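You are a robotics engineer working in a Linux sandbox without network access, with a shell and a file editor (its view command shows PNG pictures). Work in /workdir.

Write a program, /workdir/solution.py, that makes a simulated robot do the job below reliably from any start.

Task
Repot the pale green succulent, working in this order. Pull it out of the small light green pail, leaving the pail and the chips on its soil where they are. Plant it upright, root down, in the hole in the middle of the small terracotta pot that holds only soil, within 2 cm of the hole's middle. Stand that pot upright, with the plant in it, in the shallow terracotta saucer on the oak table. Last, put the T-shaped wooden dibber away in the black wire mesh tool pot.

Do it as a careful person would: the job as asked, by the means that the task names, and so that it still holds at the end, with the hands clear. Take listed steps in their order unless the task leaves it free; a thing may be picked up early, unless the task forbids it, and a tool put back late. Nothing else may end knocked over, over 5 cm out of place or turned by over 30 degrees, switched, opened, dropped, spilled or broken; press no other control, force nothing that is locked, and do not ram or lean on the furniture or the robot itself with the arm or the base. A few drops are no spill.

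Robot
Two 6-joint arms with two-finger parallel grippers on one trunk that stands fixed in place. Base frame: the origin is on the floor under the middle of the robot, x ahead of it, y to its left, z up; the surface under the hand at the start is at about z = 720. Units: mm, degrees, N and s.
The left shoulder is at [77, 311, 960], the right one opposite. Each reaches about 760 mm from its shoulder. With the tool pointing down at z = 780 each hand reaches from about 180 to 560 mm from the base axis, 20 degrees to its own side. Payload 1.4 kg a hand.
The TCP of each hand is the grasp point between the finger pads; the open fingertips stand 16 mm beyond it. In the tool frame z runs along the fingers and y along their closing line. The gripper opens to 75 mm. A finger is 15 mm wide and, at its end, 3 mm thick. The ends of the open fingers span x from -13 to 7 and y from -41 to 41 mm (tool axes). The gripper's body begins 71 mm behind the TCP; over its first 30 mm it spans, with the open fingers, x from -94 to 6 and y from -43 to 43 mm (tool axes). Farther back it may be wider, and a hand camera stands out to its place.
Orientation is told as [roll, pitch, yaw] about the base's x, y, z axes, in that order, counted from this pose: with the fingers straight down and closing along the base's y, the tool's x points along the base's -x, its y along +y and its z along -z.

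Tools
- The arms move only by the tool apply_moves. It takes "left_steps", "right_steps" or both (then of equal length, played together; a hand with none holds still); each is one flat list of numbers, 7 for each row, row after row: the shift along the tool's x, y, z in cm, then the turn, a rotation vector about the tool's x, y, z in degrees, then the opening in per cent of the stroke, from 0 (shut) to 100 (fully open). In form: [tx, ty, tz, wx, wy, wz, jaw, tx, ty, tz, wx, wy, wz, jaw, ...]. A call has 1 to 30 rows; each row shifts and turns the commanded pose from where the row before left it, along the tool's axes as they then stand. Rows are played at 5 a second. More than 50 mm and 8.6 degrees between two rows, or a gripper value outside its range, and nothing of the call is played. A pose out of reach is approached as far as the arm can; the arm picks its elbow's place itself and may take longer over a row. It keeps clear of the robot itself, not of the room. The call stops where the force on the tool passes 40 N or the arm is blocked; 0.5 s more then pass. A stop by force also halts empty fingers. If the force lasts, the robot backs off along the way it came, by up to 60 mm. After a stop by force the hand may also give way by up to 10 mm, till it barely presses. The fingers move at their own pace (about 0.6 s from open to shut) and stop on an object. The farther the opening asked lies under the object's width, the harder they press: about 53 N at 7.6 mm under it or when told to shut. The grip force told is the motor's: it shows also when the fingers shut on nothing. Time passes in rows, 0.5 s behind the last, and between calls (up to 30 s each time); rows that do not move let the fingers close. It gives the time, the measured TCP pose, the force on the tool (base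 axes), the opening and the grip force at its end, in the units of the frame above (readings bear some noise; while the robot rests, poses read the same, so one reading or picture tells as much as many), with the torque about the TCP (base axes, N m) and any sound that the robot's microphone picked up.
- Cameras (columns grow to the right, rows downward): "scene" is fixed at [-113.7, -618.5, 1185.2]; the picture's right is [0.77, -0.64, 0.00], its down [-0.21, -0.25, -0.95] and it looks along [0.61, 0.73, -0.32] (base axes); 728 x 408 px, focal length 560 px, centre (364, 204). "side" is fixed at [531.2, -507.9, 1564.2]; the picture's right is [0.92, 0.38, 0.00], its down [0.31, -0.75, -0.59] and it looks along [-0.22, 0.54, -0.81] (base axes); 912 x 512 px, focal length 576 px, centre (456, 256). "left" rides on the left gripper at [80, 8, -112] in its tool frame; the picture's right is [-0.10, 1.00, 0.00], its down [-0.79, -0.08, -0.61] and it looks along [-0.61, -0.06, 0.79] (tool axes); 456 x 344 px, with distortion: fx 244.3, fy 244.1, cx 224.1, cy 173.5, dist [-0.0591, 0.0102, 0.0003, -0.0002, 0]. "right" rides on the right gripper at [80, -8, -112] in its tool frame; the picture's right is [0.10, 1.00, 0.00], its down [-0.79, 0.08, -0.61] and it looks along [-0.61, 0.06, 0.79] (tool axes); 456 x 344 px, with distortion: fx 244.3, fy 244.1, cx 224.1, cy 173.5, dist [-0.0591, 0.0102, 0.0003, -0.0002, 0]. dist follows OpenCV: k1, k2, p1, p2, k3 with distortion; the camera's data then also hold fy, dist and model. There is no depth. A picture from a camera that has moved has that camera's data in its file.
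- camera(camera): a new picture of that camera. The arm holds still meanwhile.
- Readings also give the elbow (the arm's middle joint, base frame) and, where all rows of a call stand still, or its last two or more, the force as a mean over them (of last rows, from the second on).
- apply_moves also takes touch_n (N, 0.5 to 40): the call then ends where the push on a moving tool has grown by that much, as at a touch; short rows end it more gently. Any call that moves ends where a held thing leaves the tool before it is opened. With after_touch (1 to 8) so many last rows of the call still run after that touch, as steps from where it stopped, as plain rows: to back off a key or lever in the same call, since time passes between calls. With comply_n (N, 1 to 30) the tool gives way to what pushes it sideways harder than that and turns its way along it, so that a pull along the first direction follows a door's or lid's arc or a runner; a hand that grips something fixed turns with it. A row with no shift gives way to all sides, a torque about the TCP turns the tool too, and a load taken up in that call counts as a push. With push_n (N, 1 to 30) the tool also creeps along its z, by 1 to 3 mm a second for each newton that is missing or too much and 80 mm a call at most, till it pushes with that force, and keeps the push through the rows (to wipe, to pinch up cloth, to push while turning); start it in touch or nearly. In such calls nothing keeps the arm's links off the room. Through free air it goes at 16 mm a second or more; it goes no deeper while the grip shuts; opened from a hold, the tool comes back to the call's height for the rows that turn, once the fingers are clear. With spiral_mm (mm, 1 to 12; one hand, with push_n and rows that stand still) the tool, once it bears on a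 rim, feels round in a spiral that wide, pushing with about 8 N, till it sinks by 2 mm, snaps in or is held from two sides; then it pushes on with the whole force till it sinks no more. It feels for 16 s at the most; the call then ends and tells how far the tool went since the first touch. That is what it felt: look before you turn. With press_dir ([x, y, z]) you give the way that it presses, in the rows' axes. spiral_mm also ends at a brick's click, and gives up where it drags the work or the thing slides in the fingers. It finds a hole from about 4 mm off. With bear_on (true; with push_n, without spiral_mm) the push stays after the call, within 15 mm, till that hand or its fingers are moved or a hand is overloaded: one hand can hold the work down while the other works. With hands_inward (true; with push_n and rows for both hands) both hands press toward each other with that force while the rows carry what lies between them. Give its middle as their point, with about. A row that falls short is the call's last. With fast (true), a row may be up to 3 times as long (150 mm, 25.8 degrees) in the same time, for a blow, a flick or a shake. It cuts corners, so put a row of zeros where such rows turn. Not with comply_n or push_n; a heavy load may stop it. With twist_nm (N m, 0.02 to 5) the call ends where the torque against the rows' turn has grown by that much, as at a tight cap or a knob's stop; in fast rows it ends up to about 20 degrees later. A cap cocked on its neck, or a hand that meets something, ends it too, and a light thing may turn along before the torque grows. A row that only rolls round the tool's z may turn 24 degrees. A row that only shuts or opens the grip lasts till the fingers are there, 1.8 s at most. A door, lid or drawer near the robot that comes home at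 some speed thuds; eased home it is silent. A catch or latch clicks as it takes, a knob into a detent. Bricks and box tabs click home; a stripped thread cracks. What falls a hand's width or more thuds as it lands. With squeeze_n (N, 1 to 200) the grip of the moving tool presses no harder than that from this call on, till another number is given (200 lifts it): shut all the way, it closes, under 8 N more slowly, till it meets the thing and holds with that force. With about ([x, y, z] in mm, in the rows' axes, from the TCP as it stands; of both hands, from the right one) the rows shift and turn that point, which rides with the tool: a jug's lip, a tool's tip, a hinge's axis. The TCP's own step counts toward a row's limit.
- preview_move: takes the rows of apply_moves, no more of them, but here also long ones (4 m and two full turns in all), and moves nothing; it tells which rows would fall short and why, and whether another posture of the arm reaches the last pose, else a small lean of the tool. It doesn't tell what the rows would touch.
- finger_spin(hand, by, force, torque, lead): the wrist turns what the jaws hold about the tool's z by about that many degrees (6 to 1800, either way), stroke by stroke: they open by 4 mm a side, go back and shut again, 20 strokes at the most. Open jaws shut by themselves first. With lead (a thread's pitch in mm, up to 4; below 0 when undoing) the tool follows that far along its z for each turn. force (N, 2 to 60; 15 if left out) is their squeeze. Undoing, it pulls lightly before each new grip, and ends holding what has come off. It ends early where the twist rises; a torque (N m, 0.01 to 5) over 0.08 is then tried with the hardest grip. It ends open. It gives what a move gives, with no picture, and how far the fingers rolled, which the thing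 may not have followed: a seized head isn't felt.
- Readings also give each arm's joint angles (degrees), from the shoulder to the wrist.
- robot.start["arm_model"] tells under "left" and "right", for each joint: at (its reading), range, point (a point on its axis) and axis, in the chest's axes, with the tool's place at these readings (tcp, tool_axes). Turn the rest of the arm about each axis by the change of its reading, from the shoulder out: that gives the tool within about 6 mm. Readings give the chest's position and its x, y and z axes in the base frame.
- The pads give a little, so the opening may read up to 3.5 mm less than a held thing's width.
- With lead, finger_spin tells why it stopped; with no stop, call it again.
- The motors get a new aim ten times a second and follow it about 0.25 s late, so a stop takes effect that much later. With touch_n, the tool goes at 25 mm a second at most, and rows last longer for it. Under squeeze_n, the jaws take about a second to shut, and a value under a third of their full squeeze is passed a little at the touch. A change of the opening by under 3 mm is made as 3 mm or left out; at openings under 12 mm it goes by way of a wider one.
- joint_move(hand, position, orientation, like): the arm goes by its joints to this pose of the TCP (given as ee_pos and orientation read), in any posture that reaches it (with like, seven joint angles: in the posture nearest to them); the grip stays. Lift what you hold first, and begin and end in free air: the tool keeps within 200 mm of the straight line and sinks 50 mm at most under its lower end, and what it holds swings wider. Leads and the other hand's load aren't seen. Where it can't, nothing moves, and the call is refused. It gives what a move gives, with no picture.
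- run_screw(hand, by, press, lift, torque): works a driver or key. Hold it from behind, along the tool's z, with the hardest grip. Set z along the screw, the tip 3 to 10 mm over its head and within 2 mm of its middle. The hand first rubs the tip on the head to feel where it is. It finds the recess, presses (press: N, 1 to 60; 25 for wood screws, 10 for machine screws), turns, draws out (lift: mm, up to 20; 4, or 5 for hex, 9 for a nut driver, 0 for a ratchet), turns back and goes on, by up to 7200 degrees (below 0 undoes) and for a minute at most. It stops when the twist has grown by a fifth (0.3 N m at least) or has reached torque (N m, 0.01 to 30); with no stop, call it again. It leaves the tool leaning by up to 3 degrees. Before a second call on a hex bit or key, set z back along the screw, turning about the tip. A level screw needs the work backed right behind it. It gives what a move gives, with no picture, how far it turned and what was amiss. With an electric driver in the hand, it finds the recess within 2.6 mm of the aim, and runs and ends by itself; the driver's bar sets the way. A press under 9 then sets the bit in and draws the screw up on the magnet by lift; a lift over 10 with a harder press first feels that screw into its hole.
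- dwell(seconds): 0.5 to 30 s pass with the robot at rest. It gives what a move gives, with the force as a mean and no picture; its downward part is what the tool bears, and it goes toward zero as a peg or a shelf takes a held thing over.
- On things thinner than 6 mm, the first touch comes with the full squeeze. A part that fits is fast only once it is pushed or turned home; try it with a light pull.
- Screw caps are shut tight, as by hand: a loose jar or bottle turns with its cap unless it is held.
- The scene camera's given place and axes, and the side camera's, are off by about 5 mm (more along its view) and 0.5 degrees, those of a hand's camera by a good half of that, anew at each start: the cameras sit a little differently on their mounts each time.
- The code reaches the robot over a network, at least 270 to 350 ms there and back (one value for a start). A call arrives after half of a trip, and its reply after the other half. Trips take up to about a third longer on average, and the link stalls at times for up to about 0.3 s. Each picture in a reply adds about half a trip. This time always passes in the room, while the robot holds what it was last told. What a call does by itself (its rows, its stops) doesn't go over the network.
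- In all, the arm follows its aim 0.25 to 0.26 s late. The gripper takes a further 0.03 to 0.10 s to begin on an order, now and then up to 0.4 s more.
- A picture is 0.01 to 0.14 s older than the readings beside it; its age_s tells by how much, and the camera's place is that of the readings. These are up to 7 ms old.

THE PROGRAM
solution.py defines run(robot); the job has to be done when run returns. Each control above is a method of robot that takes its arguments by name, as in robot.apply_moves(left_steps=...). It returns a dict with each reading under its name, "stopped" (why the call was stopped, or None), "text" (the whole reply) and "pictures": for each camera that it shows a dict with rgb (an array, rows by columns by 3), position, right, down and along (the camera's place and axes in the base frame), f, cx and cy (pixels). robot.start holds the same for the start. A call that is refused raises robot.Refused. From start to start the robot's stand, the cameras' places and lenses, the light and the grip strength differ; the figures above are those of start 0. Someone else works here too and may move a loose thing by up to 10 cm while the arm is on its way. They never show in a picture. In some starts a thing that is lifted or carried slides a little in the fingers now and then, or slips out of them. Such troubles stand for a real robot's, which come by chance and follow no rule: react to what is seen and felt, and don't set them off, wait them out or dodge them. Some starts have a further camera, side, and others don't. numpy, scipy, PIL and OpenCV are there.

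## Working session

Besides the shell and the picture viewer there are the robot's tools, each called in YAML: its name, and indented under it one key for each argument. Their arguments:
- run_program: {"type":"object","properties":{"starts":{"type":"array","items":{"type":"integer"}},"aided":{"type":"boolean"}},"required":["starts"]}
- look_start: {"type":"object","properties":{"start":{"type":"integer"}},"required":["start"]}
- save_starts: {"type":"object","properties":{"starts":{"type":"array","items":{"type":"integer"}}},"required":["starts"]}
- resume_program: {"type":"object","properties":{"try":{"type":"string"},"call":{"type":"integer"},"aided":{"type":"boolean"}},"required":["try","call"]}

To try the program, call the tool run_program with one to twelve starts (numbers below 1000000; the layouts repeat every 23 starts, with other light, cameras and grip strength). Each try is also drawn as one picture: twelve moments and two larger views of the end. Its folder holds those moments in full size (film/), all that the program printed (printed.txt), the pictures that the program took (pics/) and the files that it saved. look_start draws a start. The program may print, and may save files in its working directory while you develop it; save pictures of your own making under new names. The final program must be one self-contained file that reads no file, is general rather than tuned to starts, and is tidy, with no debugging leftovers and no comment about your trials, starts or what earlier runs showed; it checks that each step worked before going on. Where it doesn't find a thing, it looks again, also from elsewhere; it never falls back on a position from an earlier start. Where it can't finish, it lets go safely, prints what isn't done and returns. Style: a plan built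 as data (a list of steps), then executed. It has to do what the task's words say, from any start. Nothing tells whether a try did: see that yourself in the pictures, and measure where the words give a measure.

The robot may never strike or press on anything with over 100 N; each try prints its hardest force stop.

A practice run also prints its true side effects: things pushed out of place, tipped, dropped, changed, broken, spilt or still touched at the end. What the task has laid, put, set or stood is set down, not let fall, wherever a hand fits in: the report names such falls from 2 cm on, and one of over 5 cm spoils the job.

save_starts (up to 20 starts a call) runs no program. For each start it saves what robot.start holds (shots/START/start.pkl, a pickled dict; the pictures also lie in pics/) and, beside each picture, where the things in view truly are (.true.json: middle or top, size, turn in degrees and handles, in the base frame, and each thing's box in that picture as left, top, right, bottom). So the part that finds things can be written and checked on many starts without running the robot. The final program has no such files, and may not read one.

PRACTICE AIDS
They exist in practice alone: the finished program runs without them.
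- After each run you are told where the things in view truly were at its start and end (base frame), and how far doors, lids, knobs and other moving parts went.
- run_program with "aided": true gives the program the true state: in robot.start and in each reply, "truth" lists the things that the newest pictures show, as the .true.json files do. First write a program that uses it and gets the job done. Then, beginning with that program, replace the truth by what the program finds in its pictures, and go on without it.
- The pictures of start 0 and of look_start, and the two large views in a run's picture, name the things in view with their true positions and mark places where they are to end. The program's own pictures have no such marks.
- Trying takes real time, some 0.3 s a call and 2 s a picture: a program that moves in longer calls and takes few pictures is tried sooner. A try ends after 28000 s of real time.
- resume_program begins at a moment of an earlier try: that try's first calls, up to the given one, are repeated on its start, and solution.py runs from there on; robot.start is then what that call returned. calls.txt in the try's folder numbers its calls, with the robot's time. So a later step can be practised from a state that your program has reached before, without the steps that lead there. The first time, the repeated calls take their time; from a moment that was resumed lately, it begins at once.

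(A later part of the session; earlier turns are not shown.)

View /workdir/tmp/m2.png

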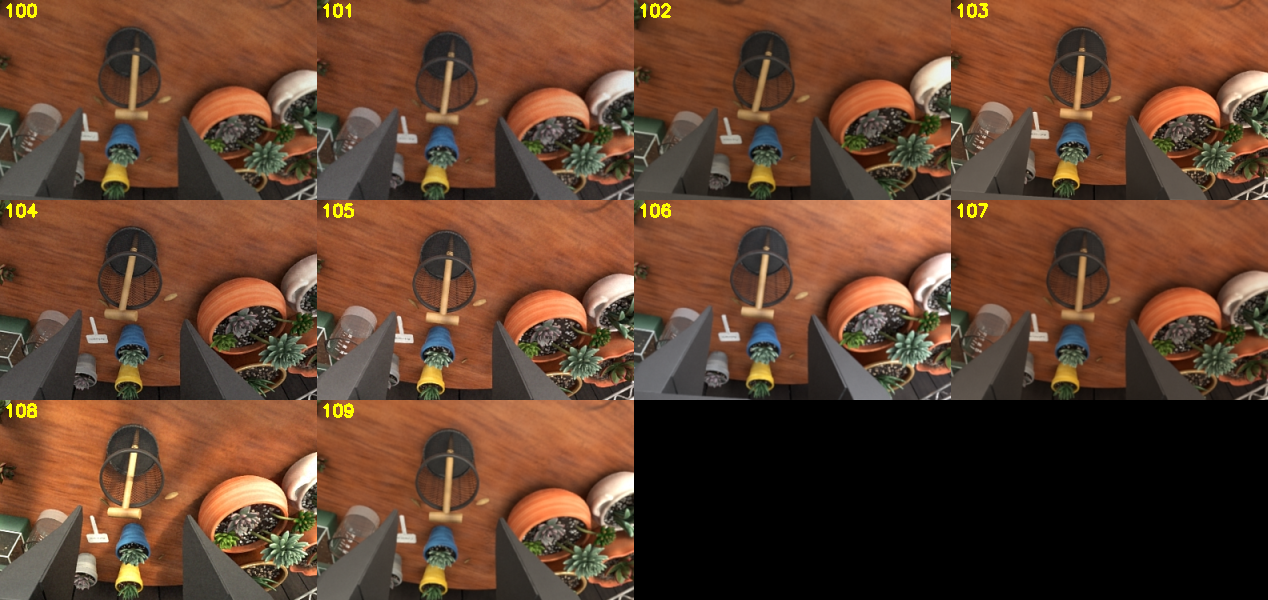

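run_program:
  starts: [2001,2002,2003,2004,2005,2006,2007,2008,2009,2010,2011,2012]

```text
start 2001: the program ran to its end; ended at 301 s after 159 calls; force stops 0; side effects: none; picture: runs/054_start2001/film.png
truly, at the start (base frame, mm): green pail middle [550.0, 200.0, 752.0], turned -90.0 degrees; pale green succulent middle [547.0, 199.0, 773.0], turned -90.0 degrees; planting hole in the small terracotta pot top [400.0, 0.0, 749.0], turned -90.0 degrees; small terracotta pot middle [400.0, 0.0, 753.0], turned -90.0 degrees; plant saucer middle [340.0, -160.0, 734.0], turned -90.0 degrees; wooden dibber middle [480.0, -127.0, 726.0], turned -90.0 degrees; wire mesh tool pot middle [570.0, -200.0, 769.0], turned -90.0 degrees
truly, at the end (base frame, mm): green pail middle [549.0, 199.0, 752.0], turned -92.0 degrees; pale green succulent middle [329.0, -167.0, 789.0], turned 179.0 degrees; planting hole in the small terracotta pot top [330.0, -163.0, 757.0], turned -105.0 degrees; small terracotta pot middle [330.0, -163.0, 761.0], turned -105.0 degrees; plant saucer middle [340.0, -160.0, 734.0], turned -90.0 degrees; wooden dibber middle [573.0, -195.0, 781.0], turned 9.0 degrees; wire mesh tool pot middle [570.0, -200.0, 769.0], turned -90.0 degrees; leaf brush middle [495.0, -360.0, 725.0], turned -87.0 degrees; bare-root green succulent middle [546.0, -399.0, 727.0], turned -85.0 degrees; coir tuft middle [565.0, 223.0, 771.0], turned 172.0 degrees; pebble middle [601.0, 230.0, 801.0], turned -119.0 degrees; leaf cutting middle [529.0, -500.0, 723.0], turned -73.0 degrees; pebble middle [634.0, 249.0, 800.0], turned -168.0 degrees; white planted pot middle [527.0, 108.0, 784.0], turned -90.0 degrees; red-edged succulent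 middle [636.0, 203.0, 809.0], turned -90.0 degrees; leaf cutting middle [564.0, -536.0, 723.0], turned 7.0 degrees
Setback: the pot has slipped out of the fingers.
The job is done.

start 2002: the program ran to its end; ended at 269 s after 136 calls; force stops 0; side effects: none; picture: runs/054_start2002/film.png
truly, at the start (base frame, mm): green pail middle [500.0, 150.0, 752.0], turned -90.0 degrees; pale green succulent middle [497.0, 149.0, 773.0], turned -90.0 degrees; planting hole in the small terracotta pot top [350.0, -50.0, 749.0], turned -90.0 degrees; small terracotta pot middle [350.0, -50.0, 753.0], turned -90.0 degrees; plant saucer middle [290.0, -210.0, 734.0], turned -90.0 degrees; wooden dibber middle [430.0, -177.0, 726.0], turned -90.0 degrees; wire mesh tool pot middle [520.0, -250.0, 769.0], turned -90.0 degrees; white planted pot middle [477.0, 58.0, 784.0], turned -90.0 degrees; round terracotta planter middle [573.0, -33.0, 795.0], turned -90.0 degrees; lime succulent middle [639.0, 567.0, 893.0], turned -90.0 degrees; dry leaf middle [589.0, -160.0, 722.0], turned -54.0 degrees; black glazed pot middle [640.0, 570.0, 866.0], turned -90.0 degrees; leaf brush middle [445.0, -410.0, 725.0], turned -87.0 degrees; red-edged succulent middle [586.0, 153.0, 809.0], turned -90.0 degrees
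truly, at the end (base frame, mm): green pail middle [498.0, 151.0, 752.0], turned -91.0 degrees; pale green succulent middle [280.0, -217.0, 788.0], turned 171.0 degrees; planting hole in the small terracotta pot top [283.0, -213.0, 757.0], turned -110.0 degrees; small terracotta pot middle [283.0, -213.0, 761.0], turned -110.0 degrees; plant saucer middle [290.0, -210.0, 734.0], turned -90.0 degrees; wooden dibber middle [524.0, -250.0, 780.0], turned 0.0 degrees; wire mesh tool pot middle [520.0, -250.0, 769.0], turned -90.0 degrees; leaf brush middle [445.0, -410.0, 725.0], turned -87.0 degrees; bare-root green succulent middle [496.0, -449.0, 727.0], turned -85.0 degrees; red-edged succulent middle [586.0, 153.0, 809.0], turned -90.0 degrees; leaf cutting middle [479.0, -550.0, 723.0], turned -73.0 degrees; white planted pot middle [477.0, 58.0, 784.0], turned -90.0 degrees; frilled terracotta pot middle [591.0, 152.0, 767.0], turned -90.0 degrees; bare-root red-tipped succulent middle [591.0, -468.0, 729.0], turned 59.0 degrees; lime succulent middle [639.0, 567.0, 893.0], turned -90.0 degrees; leaf cutting middle [514.0, -586.0, 723.0], turned 7.0 degrees
The job is done.

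start 2003: the program ran to its end; ended at 312 s after 159 calls; force stops 0; side effects: none; picture: runs/054_start2003/film.png
truly, at the start (base frame, mm): green pail middle [500.0, 200.0, 752.0], turned -90.0 degrees; pale green succulent middle [497.0, 199.0, 773.0], turned -90.0 degrees; planting hole in the small terracotta pot top [350.0, 0.0, 749.0], turned -90.0 degrees; small terracotta pot middle [350.0, 0.0, 753.0], turned -90.0 degrees; plant saucer middle [290.0, -160.0, 734.0], turned -90.0 degrees; wooden dibber middle [430.0, -127.0, 726.0], turned -90.0 degrees; wire mesh tool pot middle [520.0, -200.0, 769.0], turned -90.0 degrees; leaf brush middle [445.0, -360.0, 725.0], turned -87.0 degrees; round terracotta planter middle [574.0, 17.0, 795.0], turned -90.0 degrees; white planted pot middle [477.0, 108.0, 784.0], turned -90.0 degrees; dry leaf middle [589.0, -110.0, 722.0], turned -54.0 degrees; bare-root green succulent middle [496.0, -399.0, 727.0], turned -85.0 degrees; lime succulent middle [639.0, 617.0, 893.0], turned -90.0 degrees; coir tuft middle [515.0, 224.0, 771.0], turned 173.0 degrees; black glazed pot middle [640.0, 620.0, 866.0], turned -90.0 degrees; dry leaf middle [631.0, -231.0, 722.0], turned 56.0 degrees
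truly, at the end (base frame, mm): green pail middle [500.0, 199.0, 752.0], turned -90.0 degrees; pale green succulent middle [282.0, -165.0, 788.0], turned 176.0 degrees; planting hole in the small terracotta pot top [284.0, -162.0, 757.0], turned -108.0 degrees; small terracotta pot middle [284.0, -162.0, 761.0], turned -108.0 degrees; plant saucer middle [290.0, -160.0, 734.0], turned -90.0 degrees; wooden dibber middle [523.0, -192.0, 781.0], turned 13.0 degrees; wire mesh tool pot middle [520.0, -200.0, 769.0], turned -90.0 degrees; leaf brush middle [445.0, -360.0, 725.0], turned -87.0 degrees; coir tuft middle [515.0, 224.0, 771.0], turned 173.0 degrees; bare-root green succulent middle [496.0, -399.0, 727.0], turned -85.0 degrees; red-edged succulent middle [586.0, 203.0, 809.0], turned -90.0 degrees; white planted pot middle [477.0, 108.0, 784.0], turned -90.0 degrees; frilled terracotta pot middle [591.0, 202.0, 767.0], turned -90.0 degrees; bare-root red-tipped succulent middle [591.0, -418.0, 729.0], turned 59.0 degrees; pebble middle [637.0, 207.0, 800.0], turned -165.0 degrees; bark chip middle [628.0, 176.0, 799.0], turned 155.0 degrees
Setback: the pot has slipped out of the fingers.
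The job is done.

start 2004: the program ran to its end; ended at 261 s after 134 calls; force stops 0; side effects: none; picture: runs/054_start2004/film.png
truly, at the start (base frame, mm): green pail middle [550.0, 200.0, 752.0], turned -90.0 degrees; pale green succulent middle [547.0, 199.0, 773.0], turned -90.0 degrees; planting hole in the small terracotta pot top [400.0, 0.0, 749.0], turned -90.0 degrees; small terracotta pot middle [400.0, 0.0, 753.0], turned -90.0 degrees; plant saucer middle [340.0, -160.0, 734.0], turned -90.0 degrees; wooden dibber middle [480.0, -127.0, 726.0], turned -90.0 degrees; wire mesh tool pot middle [570.0, -200.0, 769.0], turned -90.0 degrees; leaf brush middle [495.0, -360.0, 725.0], turned -87.0 degrees; white planted pot middle [527.0, 108.0, 784.0], turned -90.0 degrees; round terracotta planter middle [624.0, 17.0, 795.0], turned -90.0 degrees; dry leaf middle [639.0, -110.0, 722.0], turned -54.0 degrees; bare-root green succulent middle [546.0, -399.0, 727.0], turned -85.0 degrees
truly, at the end (base frame, mm): green pail middle [549.0, 200.0, 752.0], turned -92.0 degrees; pale green succulent middle [329.0, -165.0, 788.0], turned -171.0 degrees; planting hole in the small terracotta pot top [330.0, -161.0, 757.0], turned -101.0 degrees; small terracotta pot middle [330.0, -161.0, 761.0], turned -101.0 degrees; plant saucer middle [340.0, -160.0, 734.0], turned -90.0 degrees; wooden dibber middle [574.0, -196.0, 781.0], turned 6.0 degrees; wire mesh tool pot middle [570.0, -200.0, 769.0], turned -90.0 degrees; leaf brush middle [495.0, -360.0, 725.0], turned -87.0 degrees; bare-root green succulent middle [546.0, -399.0, 727.0], turned -85.0 degrees; coir tuft middle [565.0, 224.0, 771.0], turned 172.0 degrees;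 white planted pot middle [527.0, 108.0, 784.0], turned -90.0 degrees; red-edged succulent middle [636.0, 203.0, 809.0], turned -90.0 degrees
The job is done.

start 2005: the program ran to its end; ended at 271 s after 135 calls; force stops 0; side effects: none; picture: runs/054_start2005/film.png
truly, at the start (base frame, mm): green pail middle [500.0, 150.0, 752.0], turned -90.0 degrees; pale green succulent middle [497.0, 149.0, 773.0], turned -90.0 degrees; planting hole in the small terracotta pot top [350.0, -50.0, 749.0], turned -90.0 degrees; small terracotta pot middle [350.0, -50.0, 753.0], turned -90.0 degrees; plant saucer middle [290.0, -210.0, 734.0], turned -90.0 degrees; wooden dibber middle [430.0, -177.0, 726.0], turned -90.0 degrees; wire mesh tool pot middle [520.0, -250.0, 769.0], turned -90.0 degrees; white planted pot middle [477.0, 58.0, 784.0], turned -90.0 degrees; round terracotta planter middle [573.0, -33.0, 795.0], turned -90.0 degrees; lime succulent middle [639.0, 567.0, 893.0], turned -90.0 degrees; black glazed pot middle [640.0, 570.0, 866.0], turned -90.0 degrees; dry leaf middle [589.0, -160.0, 722.0], turned -54.0 degrees; leaf brush middle [445.0, -410.0, 725.0], turned -87.0 degrees; bare-root green succulent middle [496.0, -449.0, 727.0], turned -85.0 degrees
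truly, at the end (base frame, mm): green pail middle [497.0, 150.0, 752.0], turned -92.0 degrees; pale green succulent middle [279.0, -214.0, 788.0], turned 171.0 degrees; planting hole in the small terracotta pot top [281.0, -211.0, 757.0], turned -110.0 degrees; small terracotta pot middle [281.0, -211.0, 761.0], turned -110.0 degrees; plant saucer middle [290.0, -210.0, 734.0], turned -90.0 degrees; wooden dibber middle [524.0, -253.0, 781.0], turned -4.0 degrees; wire mesh tool pot middle [520.0, -250.0, 769.0], turned -90.0 degrees; leaf brush middle [445.0, -410.0, 725.0], turned -87.0 degrees; bare-root green succulent middle [496.0, -449.0, 727.0], turned -85.0 degrees; red-edged succulent middle [586.0, 153.0, 809.0], turned -90.0 degrees; leaf cutting middle [479.0, -550.0, 723.0], turned -73.0 degrees; white planted pot middle [477.0, 58.0, 784.0], turned -90.0 degrees; bare-root red-tipped succulent middle [591.0, -468.0, 729.0], turned 59.0 degrees; frilled terracotta pot middle [591.0, 152.0, 767.0], turned -90.0 degrees; leaf cutting middle [514.0, -586.0, 723.0], turned 7.0 degrees; lime succulent middle [639.0, 567.0, 893.0], turned -90.0 degrees
The job is done.

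start 2006: the program ran to its end; ended at 268 s after 137 calls; force stops 0; side effects: none; picture: runs/054_start2006/film.png
truly, at the start (base frame, mm): green pail middle [500.0, 200.0, 752.0], turned -90.0 degrees; pale green succulent middle [497.0, 200.0, 773.0], turned -90.0 degrees; planting hole in the small terracotta pot top [350.0, 0.0, 749.0], turned -90.0 degrees; small terracotta pot middle [350.0, 0.0, 753.0], turned -90.0 degrees; plant saucer middle [290.0, -160.0, 734.0], turned -90.0 degrees; wooden dibber middle [430.0, -127.0, 726.0], turned -90.0 degrees; wire mesh tool pot middle [520.0, -200.0, 769.0], turned -90.0 degrees; white planted pot middle [477.0, 108.0, 784.0], turned -90.0 degrees; round terracotta planter middle [573.0, 17.0, 795.0], turned -90.0 degrees; lime succulent middle [639.0, 618.0, 893.0], turned -90.0 degrees; dry leaf middle [589.0, -110.0, 722.0], turned -54.0 degrees; black glazed pot middle [640.0, 620.0, 866.0], turned -90.0 degrees; leaf brush middle [445.0, -360.0, 725.0], turned -87.0 degrees
truly, at the end (base frame, mm): green pail middle [498.0, 200.0, 752.0], turned -93.0 degrees; pale green succulent middle [283.0, -166.0, 788.0], turned -180.0 degrees; planting hole in the small terracotta pot top [285.0, -162.0, 757.0], turned -105.0 degrees; small terracotta pot middle [285.0, -162.0, 761.0], turned -105.0 degrees; plant saucer middle [290.0, -160.0, 734.0], turned -90.0 degrees; wooden dibber middle [522.0, -193.0, 781.0], turned 12.0 degrees; wire mesh tool pot middle [520.0, -200.0, 769.0], turned -90.0 degrees; leaf brush middle [445.0, -360.0, 725.0], turned -87.0 degrees; bare-root green succulent middle [497.0, -399.0, 727.0], turned -85.0 degrees; red-edged succulent middle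 [586.0, 203.0, 809.0], turned -90.0 degrees; white planted pot middle [477.0, 108.0, 784.0], turned -90.0 degrees; frilled terracotta pot middle [591.0, 202.0, 767.0], turned -90.0 degrees; bare-root red-tipped succulent middle [591.0, -418.0, 729.0], turned 59.0 degrees; pebble middle [637.0, 207.0, 800.0], turned -165.0 degrees
The job is done.

start 2007: the program ran to its end; ended at 270 s after 137 calls; force stops 0; side effects: none; picture: runs/054_start2007/film.png
truly, at the start (base frame, mm): green pail middle [550.0, 200.0, 752.0], turned -90.0 degrees; pale green succulent middle [547.0, 199.0, 773.0], turned -90.0 degrees; planting hole in the small terracotta pot top [400.0, 0.0, 749.0], turned -90.0 degrees; small terracotta pot middle [400.0, 0.0, 753.0], turned -90.0 degrees; plant saucer middle [340.0, -160.0, 734.0], turned -90.0 degrees; wooden dibber middle [480.0, -127.0, 726.0], turned -90.0 degrees; wire mesh tool pot middle [570.0, -200.0, 769.0], turned -90.0 degrees; white planted pot middle [527.0, 108.0, 784.0], turned -90.0 degrees
truly, at the end (base frame, mm): green pail middle [549.0, 199.0, 752.0], turned -92.0 degrees; pale green succulent middle [331.0, -168.0, 788.0], turned -174.0 degrees; planting hole in the small terracotta pot top [332.0, -164.0, 757.0], turned -105.0 degrees; small terracotta pot middle [332.0, -164.0, 761.0], turned -105.0 degrees; plant saucer middle [340.0, -160.0, 734.0], turned -90.0 degrees; wooden dibber middle [574.0, -197.0, 781.0], turned 5.0 degrees; wire mesh tool pot middle [570.0, -200.0, 769.0], turned -90.0 degrees; leaf brush middle [495.0, -360.0, 725.0], turned -87.0 degrees; bare-root green succulent middle [546.0, -399.0, 727.0], turned -85.0 degrees; coir tuft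 middle [566.0, 222.0, 771.0], turned 171.0 degrees; pebble middle [601.0, 230.0, 801.0], turned -119.0 degrees; leaf cutting middle [529.0, -500.0, 723.0], turned -73.0 degrees; white planted pot middle [527.0, 108.0, 784.0], turned -90.0 degrees; pebble middle [634.0, 249.0, 800.0], turned -168.0 degrees; red-edged succulent middle [636.0, 203.0, 809.0], turned -90.0 degrees; leaf cutting middle [564.0, -536.0, 723.0], turned 7.0 degrees
The job is done.

start 2008: the program ran to its end; ended at 269 s after 138 calls; force stops 0; side effects: none; picture: runs/054_start2008/film.png
truly, at the start (base frame, mm): green pail middle [500.0, 150.0, 752.0], turned -90.0 degrees; pale green succulent middle [497.0, 149.0, 773.0], turned -90.0 degrees; planting hole in the small terracotta pot top [350.0, -50.0, 749.0], turned -90.0 degrees; small terracotta pot middle [350.0, -50.0, 753.0], turned -90.0 degrees; plant saucer middle [290.0, -210.0, 734.0], turned -90.0 degrees; wooden dibber middle [430.0, -177.0, 726.0], turned -90.0 degrees; wire mesh tool pot middle [520.0, -250.0, 769.0], turned -90.0 degrees; white planted pot middle [477.0, 58.0, 784.0], turned -90.0 degrees; round terracotta planter middle [573.0, -33.0, 795.0], turned -90.0 degrees; black glazed pot middle [640.0, 570.0, 866.0], turned -90.0 degrees; leaf brush middle [445.0, -410.0, 725.0], turned -87.0 degrees; dry leaf middle [589.0, -160.0, 722.0], turned -54.0 degrees; coir tuft middle [515.0, 174.0, 771.0], turned 173.0 degrees; pebble middle [551.0, 180.0, 801.0], turned -119.0 degrees; pebble middle [584.0, 199.0, 800.0], turned -168.0 degrees; bare-root green succulent middle [496.0, -449.0, 727.0], turned -85.0 degrees
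truly, at the end (base frame, mm): green pail middle [498.0, 150.0, 752.0], turned -92.0 degrees; pale green succulent middle [281.0, -216.0, 788.0], turned 169.0 degrees; planting hole in the small terracotta pot top [283.0, -212.0, 757.0], turned -107.0 degrees; small terracotta pot middle [283.0, -212.0, 761.0], turned -107.0 degrees; plant saucer middle [290.0, -210.0, 734.0], turned -90.0 degrees; wooden dibber middle [525.0, -251.0, 781.0], turned 2.0 degrees; wire mesh tool pot middle [520.0, -250.0, 769.0], turned -90.0 degrees; leaf brush middle [445.0, -410.0, 725.0], turned -87.0 degrees; bare-root green succulent middle [496.0, -449.0, 727.0], turned -85.0 degrees; coir tuft middle [514.0, 174.0, 771.0], turned 171.0 degrees; pebble middle [551.0, 180.0, 801.0], turned -119.0 degrees; pebble middle [584.0, 199.0, 800.0], turned -168.0 degrees; red-edged succulent middle [586.0, 153.0, 809.0], turned -90.0 degrees; leaf cutting middle [479.0, -550.0, 723.0], turned -73.0 degrees; white planted pot middle [477.0, 58.0, 784.0], turned -90.0 degrees; frilled terracotta pot middle [591.0, 152.0, 767.0], turned -90.0 degrees
The job is done.

start 2009: the program ran to its end; ended at 296 s after 157 calls; force stops 0; side effects: none; picture: runs/054_start2009/film.png
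truly, at the start (base frame, mm): green pail middle [500.0, 200.0, 752.0], turned -90.0 degrees; pale green succulent middle [497.0, 199.0, 773.0], turned -90.0 degrees; planting hole in the small terracotta pot top [350.0, 0.0, 749.0], turned -90.0 degrees; small terracotta pot middle [350.0, 0.0, 753.0], turned -90.0 degrees; plant saucer middle [290.0, -160.0, 734.0], turned -90.0 degrees; wooden dibber middle [430.0, -127.0, 726.0], turned -90.0 degrees; wire mesh tool pot middle [520.0, -200.0, 769.0], turned -90.0 degrees; round terracotta planter middle [574.0, 17.0, 795.0], turned -90.0 degrees; white planted pot middle [477.0, 108.0, 784.0], turned -90.0 degrees; leaf brush middle [445.0, -360.0, 725.0], turned -87.0 degrees; dry leaf middle [589.0, -110.0, 722.0], turned -54.0 degrees; lime succulent middle [639.0, 617.0, 893.0], turned -90.0 degrees; bare-root green succulent middle [496.0, -399.0, 727.0], turned -85.0 degrees; black glazed pot middle [640.0, 620.0, 866.0], turned -90.0 degrees
truly, at the end (base frame, mm): green pail middle [498.0, 200.0, 752.0], turned -91.0 degrees; pale green succulent middle [282.0, -166.0, 788.0], turned -176.0 degrees; planting hole in the small terracotta pot top [283.0, -162.0, 757.0], turned -105.0 degrees; small terracotta pot middle [283.0, -162.0, 761.0], turned -105.0 degrees; plant saucer middle [290.0, -160.0, 734.0], turned -90.0 degrees; wooden dibber middle [523.0, -195.0, 781.0], turned 13.0 degrees; wire mesh tool pot middle [520.0, -200.0, 769.0], turned -90.0 degrees; leaf brush middle [445.0, -360.0, 725.0], turned -87.0 degrees; bare-root green succulent middle [496.0, -399.0, 727.0], turned -85.0 degrees; red-edged succulent middle [586.0, 203.0, 809.0], turned -90.0 degrees; white planted pot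 middle [477.0, 108.0, 784.0], turned -90.0 degrees; frilled terracotta pot middle [591.0, 202.0, 767.0], turned -90.0 degrees; bare-root red-tipped succulent middle [591.0, -418.0, 729.0], turned 59.0 degrees; pebble middle [637.0, 207.0, 800.0], turned -165.0 degrees; bark chip middle [628.0, 176.0, 799.0], turned 155.0 degrees
The job is done.

start 2010: the program ran to its end; ended at 356 s after 183 calls; force stops 0; side effects: none; picture: runs/054_start2010/film.png
truly, at the start (base frame, mm): green pail middle [550.0, 200.0, 752.0], turned -90.0 degrees; pale green succulent middle [547.0, 200.0, 773.0], turned -90.0 degrees; planting hole in the small terracotta pot top [400.0, 0.0, 749.0], turned -90.0 degrees; small terracotta pot middle [400.0, 0.0, 753.0], turned -90.0 degrees; plant saucer middle [340.0, -160.0, 734.0], turned -90.0 degrees; wooden dibber middle [480.0, -127.0, 726.0], turned -90.0 degrees; wire mesh tool pot middle [570.0, -200.0, 769.0], turned -90.0 degrees; white planted pot middle [527.0, 108.0, 784.0], turned -90.0 degrees; round terracotta planter middle [623.0, 17.0, 795.0], turned -90.0 degrees
truly, at the end (base frame, mm): green pail middle [550.0, 200.0, 752.0], turned -90.0 degrees; pale green succulent middle [332.0, -165.0, 788.0], turned -172.0 degrees; planting hole in the small terracotta pot top [333.0, -161.0, 757.0], turned -104.0 degrees; small terracotta pot middle [333.0, -161.0, 761.0], turned -104.0 degrees; plant saucer middle [340.0, -160.0, 734.0], turned -90.0 degrees; wooden dibber middle [580.0, -197.0, 781.0], turned 76.0 degrees; wire mesh tool pot middle [573.0, -199.0, 769.0], turned -89.0 degrees; leaf brush middle [495.0, -360.0, 725.0], turned -87.0 degrees; bare-root green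 succulent middle [547.0, -399.0, 727.0], turned -85.0 degrees; coir tuft middle [565.0, 224.0, 771.0], turned 173.0 degrees; white planted pot middle [527.0, 108.0, 784.0], turned -90.0 degrees; red-edged succulent middle [636.0, 203.0, 809.0], turned -90.0 degrees
Setback: the dibber isn't between the fingers.
Setback: the dibber has been moved.
The job is done.

start 2011: the program ran to its end; ended at 270 s after 135 calls; force stops 0; side effects: none; picture: runs/054_start2011/film.png
truly, at the start (base frame, mm): green pail middle [500.0, 150.0, 752.0], turned -90.0 degrees; pale green succulent middle [497.0, 149.0, 773.0], turned -90.0 degrees; planting hole in the small terracotta pot top [350.0, -50.0, 749.0], turned -90.0 degrees; small terracotta pot middle [350.0, -50.0, 753.0], turned -90.0 degrees; plant saucer middle [290.0, -210.0, 734.0], turned -90.0 degrees; wooden dibber middle [430.0, -177.0, 726.0], turned -90.0 degrees; wire mesh tool pot middle [520.0, -250.0, 769.0], turned -90.0 degrees; lime succulent middle [639.0, 567.0, 893.0], turned -90.0 degrees; black glazed pot middle [640.0, 570.0, 866.0], turned -90.0 degrees; white planted pot middle [477.0, 58.0, 784.0], turned -90.0 degrees; round terracotta planter middle [573.0, -33.0, 795.0], turned -90.0 degrees
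truly, at the end (base frame, mm): green pail middle [499.0, 149.0, 752.0], turned -92.0 degrees; pale green succulent middle [273.0, -218.0, 788.0], turned 172.0 degrees; planting hole in the small terracotta pot top [275.0, -214.0, 757.0], turned -106.0 degrees; small terracotta pot middle [275.0, -214.0, 761.0], turned -106.0 degrees; plant saucer middle [290.0, -210.0, 734.0], turned -90.0 degrees; wooden dibber middle [525.0, -250.0, 780.0], turned 0.0 degrees; wire mesh tool pot middle [521.0, -250.0, 769.0], turned -90.0 degrees; leaf brush middle [445.0, -410.0, 725.0], turned -87.0 degrees; bare-root green succulent middle [496.0, -449.0, 727.0], turned -85.0 degrees; red-edged succulent middle [586.0, 153.0, 809.0], turned -90.0 degrees; leaf cutting middle [479.0, -550.0, 723.0], turned -73.0 degrees; white planted pot middle [477.0, 58.0, 784.0], turned -90.0 degrees; frilled terracotta pot middle [591.0, 152.0, 767.0], turned -90.0 degrees; bare-root red-tipped succulent middle [591.0, -468.0, 729.0], turned 59.0 degrees; lime succulent middle [639.0, 567.0, 893.0], turned -90.0 degrees; leaf cutting middle [514.0, -586.0, 723.0], turned 7.0 degrees
The job is done.

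start 2012: the program ran to its end; ended at 316 s after 155 calls; force stops 0; side effects: none; picture: runs/054_start2012/film.png
truly, at the start (base frame, mm): green pail middle [500.0, 200.0, 752.0], turned -90.0 degrees; pale green succulent middle [497.0, 199.0, 773.0], turned -90.0 degrees; planting hole in the small terracotta pot top [350.0, 0.0, 749.0], turned -90.0 degrees; small terracotta pot middle [350.0, 0.0, 753.0], turned -90.0 degrees; plant saucer middle [290.0, -160.0, 734.0], turned -90.0 degrees; wooden dibber middle [430.0, -127.0, 726.0], turned -90.0 degrees; wire mesh tool pot middle [520.0, -200.0, 769.0], turned -90.0 degrees; leaf brush middle [445.0, -360.0, 725.0], turned -87.0 degrees; round terracotta planter middle [574.0, 17.0, 795.0], turned -90.0 degrees; white planted pot middle [477.0, 108.0, 784.0], turned -90.0 degrees; dry leaf middle [589.0, -110.0, 722.0], turned -54.0 degrees; bare-root green succulent middle [496.0, -399.0, 727.0], turned -85.0 degrees; coir tuft middle [515.0, 224.0, 771.0], turned 173.0 degrees; pebble middle [551.0, 230.0, 801.0], turned -119.0 degrees; pebble middle [584.0, 249.0, 800.0], turned -168.0 degrees; dry leaf middle [631.0, -231.0, 722.0], turned 56.0 degrees
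truly, at the end (base frame, mm): green pail middle [499.0, 200.0, 752.0], turned -91.0 degrees; pale green succulent middle [282.0, -169.0, 788.0], turned 177.0 degrees; planting hole in the small terracotta pot top [284.0, -165.0, 757.0], turned -107.0 degrees; small terracotta pot middle [284.0, -165.0, 761.0], turned -107.0 degrees; plant saucer middle [290.0, -160.0, 734.0], turned -90.0 degrees; wooden dibber middle [524.0, -202.0, 781.0], turned -56.0 degrees; wire mesh tool pot middle [520.0, -200.0, 769.0], turned -90.0 degrees; leaf brush middle [445.0, -360.0, 725.0], turned -87.0 degrees; coir tuft middle [514.0, 223.0, 771.0], turned 172.0 degrees; bare-root green succulent middle [496.0, -399.0, 727.0], turned -85.0 degrees; pebble middle [551.0, 230.0, 801.0], turned -119.0 degrees; pebble middle [584.0, 249.0, 800.0], turned -168.0 degrees; red-edged succulent middle [586.0, 203.0, 809.0], turned -90.0 degrees; leaf cutting middle [479.0, -500.0, 723.0], turned -73.0 degrees; white planted pot middle [477.0, 108.0, 784.0], turned -90.0 degrees; frilled terracotta pot middle [591.0, 202.0, 767.0], turned -90.0 degrees
Setback: the dibber isn't between the fingers.
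Setback: the dibber has been moved.
The job is done.
```

```bash
cd /workdir && md5sum solution.py final_053.py && ls runs | tail -15 && ls runs/054_start2010 && cat runs/054_start2010/printed.txt && echo ---- && cat runs/054_start2001/printed.txt && echo ---- && cat runs/054_start2009/printed.txt
```

```text
354c8e9cb545c3755e367e3dae1b876f  solution.py
354c8e9cb545c3755e367e3dae1b876f  final_053.py
053_start107
053_start108
053_start109
054_start2001
054_start2002
054_start2003
054_start2004
054_start2005
054_start2006
054_start2007
054_start2008
054_start2009
054_start2010
054_start2011
054_start2012
calls.txt
film
film.png
pics
printed.txt
solution.py
Setback: the dibber isn't between the fingers.
Setback: the dibber has been moved.
The job is done.
----
Setback: the pot has slipped out of the fingers.
The job is done.
----
The job is done.
```

View /workdir/runs/054_start2010/film.png

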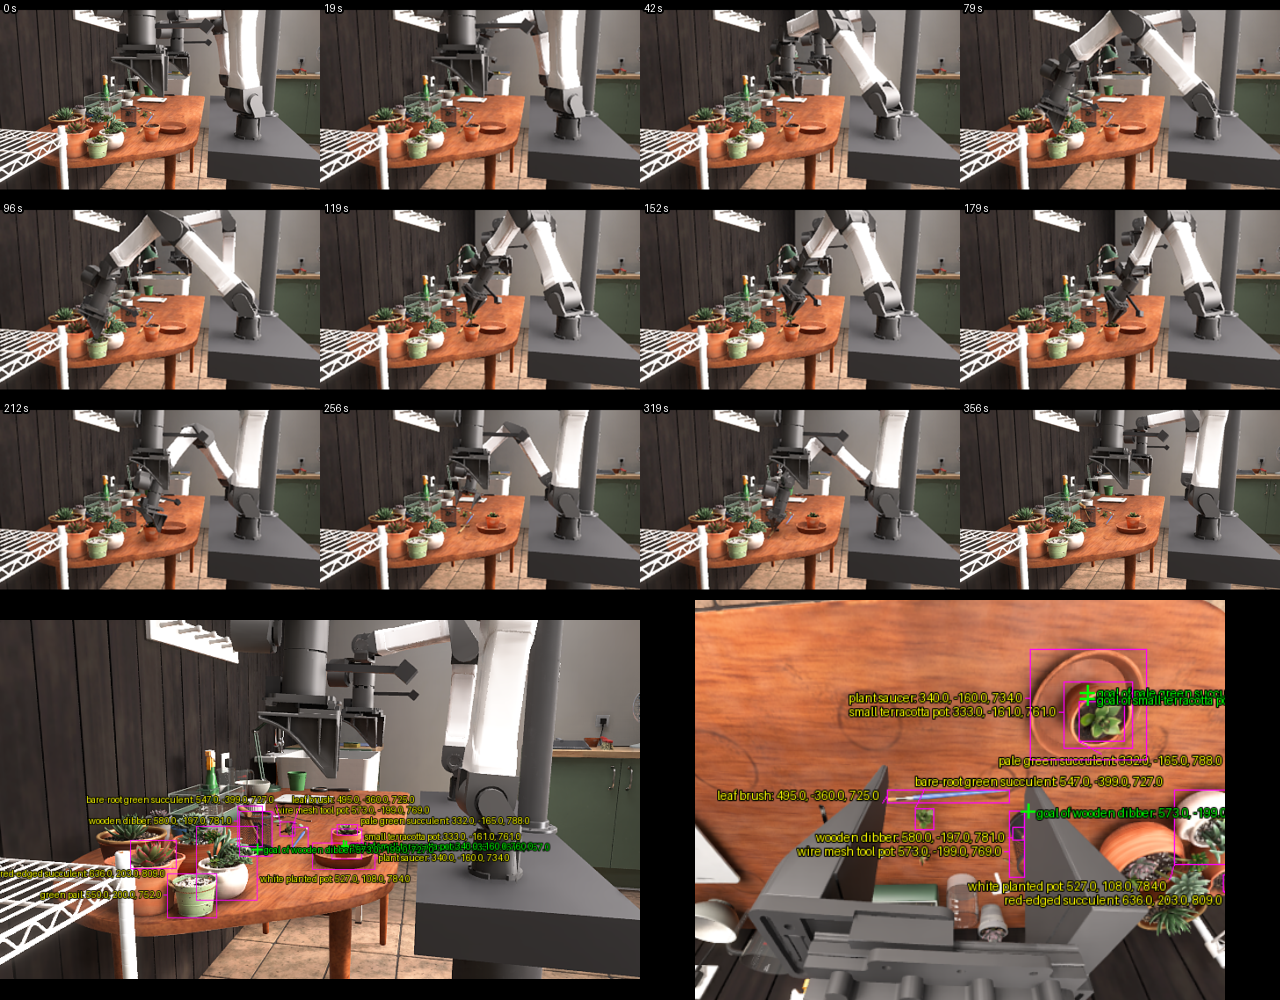

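```bash
cd /workdir && ls runs/054_start2001/film runs/054_start2001/pics | head -70 && python3 - <<'E'
from PIL import Image, ImageDraw
import glob
S=list(range(2001,2013))
W,H=426,240
im=Image.new('RGB',(W*3,H*4))
for i,s in enumerate(S):
    fs=sorted(glob.glob(f'runs/054_start{s}/film/*'))
    print(s,fs[-3:], open(f'runs/054_start{s}/printed.txt').read().replace('\n',' | '))
E
```

```text
runs/054_start2001/film:
00_0s.png
01_18s.png
02_38s.png
03_77s.png
04_101s.png
05_120s.png
06_134s.png
07_159s.png
08_187s.png
09_219s.png
10_266s.png
11_301s.png

runs/054_start2001/pics:
000_left.json
000_left.png
000_right.json
000_right.png
000_scene.json
000_scene.png
000_side.json
000_side.png
003_right.json
003_right.png
006_right.json
006_right.png
008_right.json
008_right.png
011_right.json
011_right.png
013_right.json
013_right.png
017_right.json
017_right.png
022_left.json
022_left.png
024_left.json
024_left.png
027_left.json
027_left.png
029_left.json
029_left.png
032_left.json
032_left.png
034_left.json
034_left.png
037_left.json
037_left.png
039_left.json
039_left.png
056_left.json
056_left.png
058_left.json
058_left.png
081_left.json
081_left.png
086_left.json
086_left.png
090_right.json
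090_right.png
093_right.json
093_right.png
105_right.json
105_right.png
115_right.json
115_right.png
117_right.json
117_right.png
119_right.json
2001 ['runs/054_start2001/film/09_219s.png', 'runs/054_start2001/film/10_266s.png', 'runs/054_start2001/film/11_301s.png'] Setback: the pot has slipped out of the fingers. | The job is done. | 
2002 ['runs/054_start2002/film/09_200s.png', 'runs/054_start2002/film/10_236s.png', 'runs/054_start2002/film/11_269s.png'] The job is done. | 
2003 ['runs/054_start2003/film/09_227s.png', 'runs/054_start2003/film/10_267s.png', 'runs/054_start2003/film/11_312s.png'] Setback: the pot has slipped out of the fingers. | The job is done. | 
2004 ['runs/054_start2004/film/09_202s.png', 'runs/054_start2004/film/10_226s.png', 'runs/054_start2004/film/11_261s.png'] The job is done. | 
2005 ['runs/054_start2005/film/09_209s.png', 'runs/054_start2005/film/10_233s.png', 'runs/054_start2005/film/11_271s.png'] The job is done. | 
2006 ['runs/054_start2006/film/09_209s.png', 'runs/054_start2006/film/10_232s.png', 'runs/054_start2006/film/11_268s.png'] The job is done. | 
2007 ['runs/054_start2007/film/09_198s.png', 'runs/054_start2007/film/10_233s.png', 'runs/054_start2007/film/11_270s.png'] The job is done. | 
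2008 ['runs/054_start2008/film/09_196s.png', 'runs/054_start2008/film/10_230s.png', 'runs/054_start2008/film/11_269s.png'] The job is done. | 
2009 ['runs/054_start2009/film/09_224s.png', 'runs/054_start2009/film/10_264s.png', 'runs/054_start2009/film/11_296s.png'] The job is done. | 
2010 ['runs/054_start2010/film/09_256s.png', 'runs/054_start2010/film/10_319s.png', 'runs/054_start2010/film/11_356s.png'] Setback: the dibber isn't between the fingers. | Setback: the dibber has been moved. | The job is done. | 
2011 ['runs/054_start2011/film/09_201s.png', 'runs/054_start2011/film/10_237s.png', 'runs/054_start2011/film/11_270s.png'] The job is done. | 
2012 ['runs/054_start2012/film/09_235s.png', 'runs/054_start2012/film/10_280s.png', 'runs/054_start2012/film/11_316s.png'] Setback: the dibber isn't between the fingers. | Setback: the dibber has been moved. | The job is done. | 
```

```bash
cd /workdir && python3 - <<'E'
from PIL import Image, ImageDraw
import glob
S=list(range(2001,2013))
W,H=520,292
im=Image.new('RGB',(W*3,H*4))
for i,s in enumerate(S):
    f=sorted(glob.glob(f'runs/054_start{s}/film/*'))[-1]
    a=Image.open(f).convert('RGB'); 
    if i==0: print(a.size)
    a=a.resize((W,H),Image.LANCZOS)
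    ImageDraw.Draw(a).text((4,4),str(s),fill=(255,255,0))
    im.paste(a,((i%3)*W,(i//3)*H))
im.save('ends_054.png')
# last right-hand pictures
W,H=380,287
im=Image.new('RGB',(W*4,H*3))
for i,s in enumerate(S):
    fs=sorted(glob.glob(f'runs/054_start{s}/pics/*_right.png'))
    a=Image.open(fs[-1]).convert('RGB').resize((W,H),Image.LANCZOS)
    ImageDraw.Draw(a).text((4,4),f'{s} {fs[-1].split("/")[-1]}',fill=(255,255,0))
    im.paste(a,((i%4)*W,(i//4)*H))
im.save('ends_054_hand.png')
E
cat runs/054_start2001/calls.txt | sed -n 88,135p | cut -c1-170
```

```text
(640, 400)
88 170.9 s apply_moves
89 173.2 s apply_moves
90 174.2 s joint_move
91 176.6 s apply_moves
92 179.5 s apply_moves
93 179.8 s camera
94 181.8 s apply_moves
95 182.1 s camera
96 184.5 s apply_moves
97 184.8 s camera
98 186.5 s apply_moves
99 188.6 s apply_moves
100 190.0 s apply_moves
101 191.4 s apply_moves
102 192.8 s apply_moves
103 194.2 s apply_moves
104 195.6 s apply_moves
105 197.0 s apply_moves
106 198.5 s apply_moves
107 199.9 s apply_moves
108 200.2 s camera
109 201.9 s apply_moves
110 204.1 s apply_moves
111 205.3 s apply_moves
112 207.5 s apply_moves
113 210.4 s apply_moves
114 210.7 s camera
115 213.4 s apply_moves
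116 214.9 s apply_moves
117 216.3 s apply_moves
118 217.7 s apply_moves
119 219.1 s apply_moves
120 220.5 s apply_moves
121 221.9 s apply_moves
122 222.2 s camera
123 224.1 s apply_moves
124 226.5 s apply_moves
125 229.9 s apply_moves
126 230.2 s camera
127 237.8 s apply_moves
128 238.8 s apply_moves
129 239.1 s camera
130 240.9 s apply_moves
131 243.2 s apply_moves
132 244.8 s apply_moves
133 246.8 s apply_moves
134 248.2 s apply_moves
135 249.6 s apply_moves
```

View /workdir/ends_054.png

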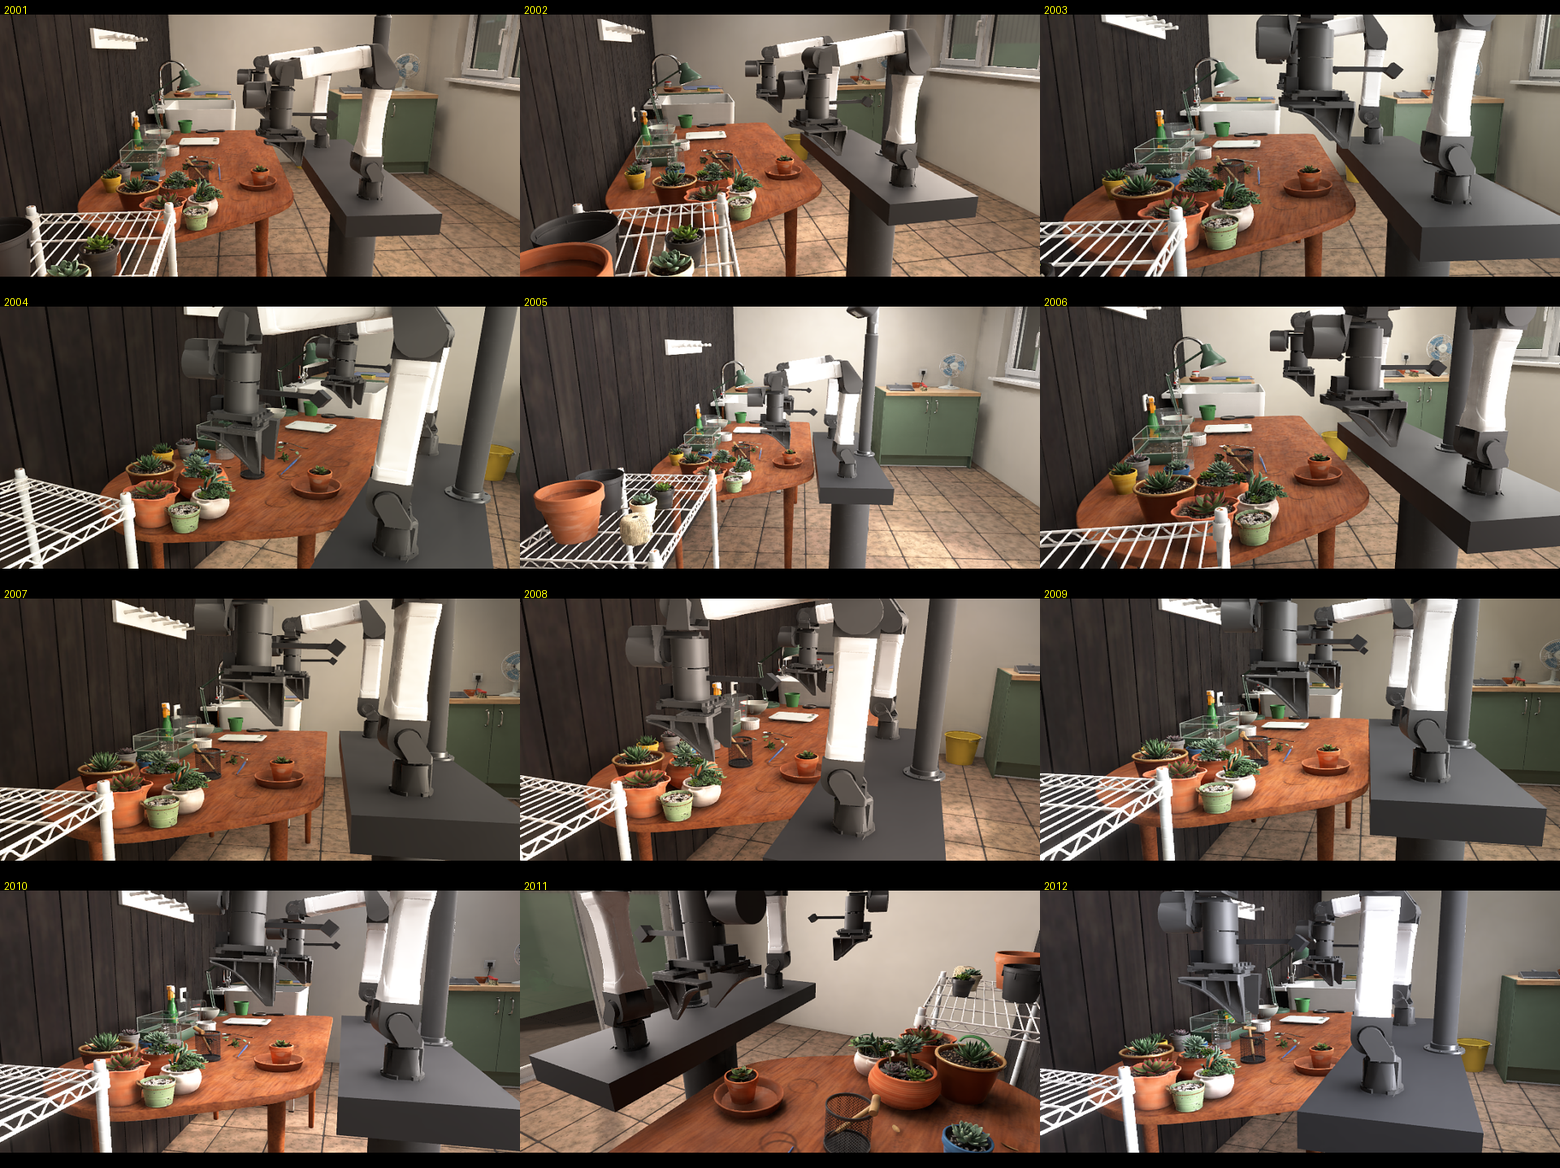

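View /workdir/ends_054_hand.png

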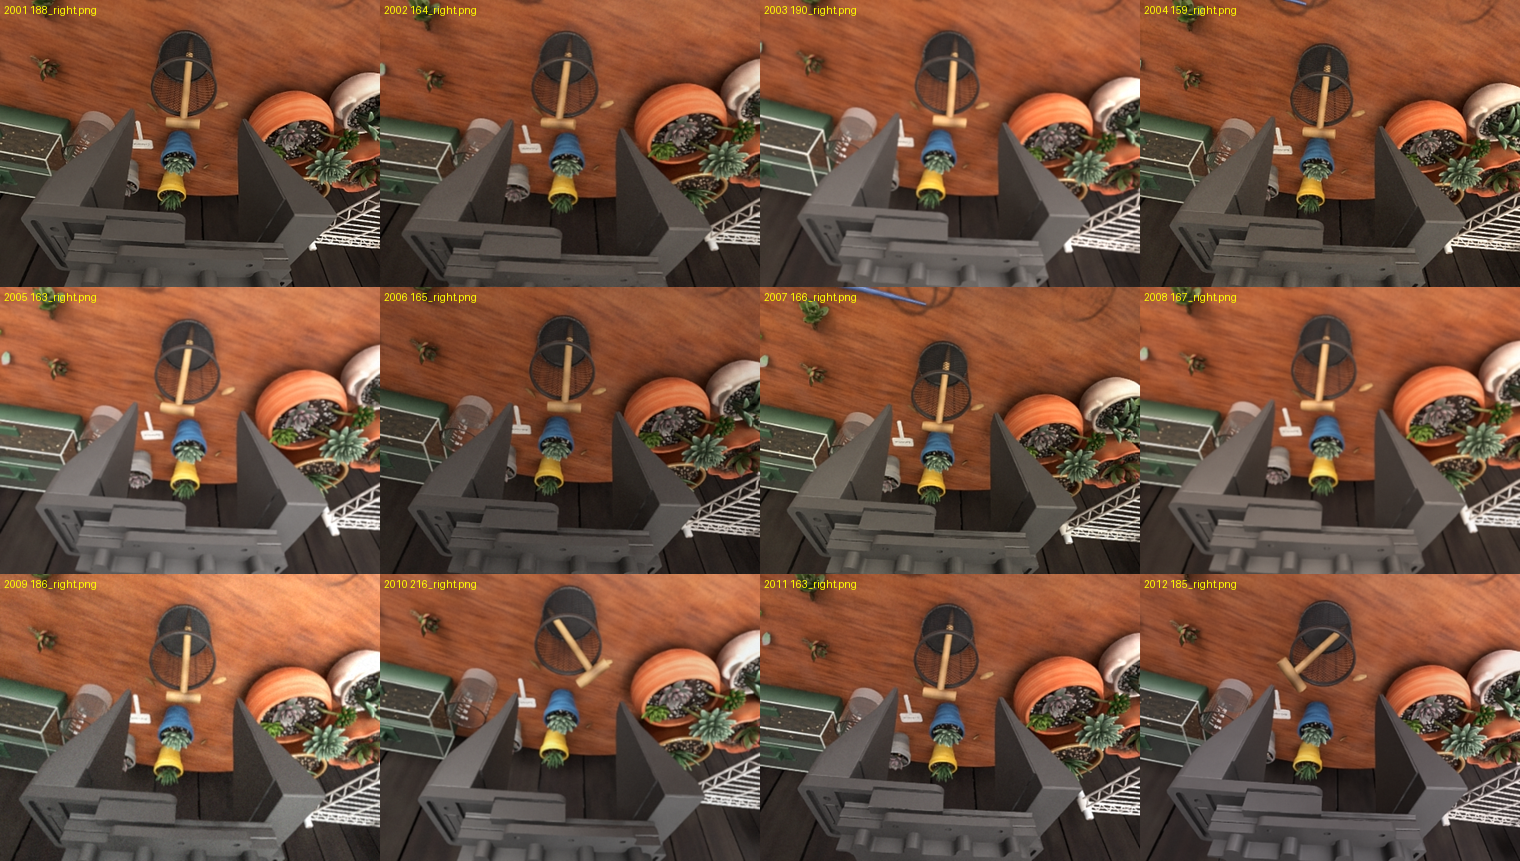

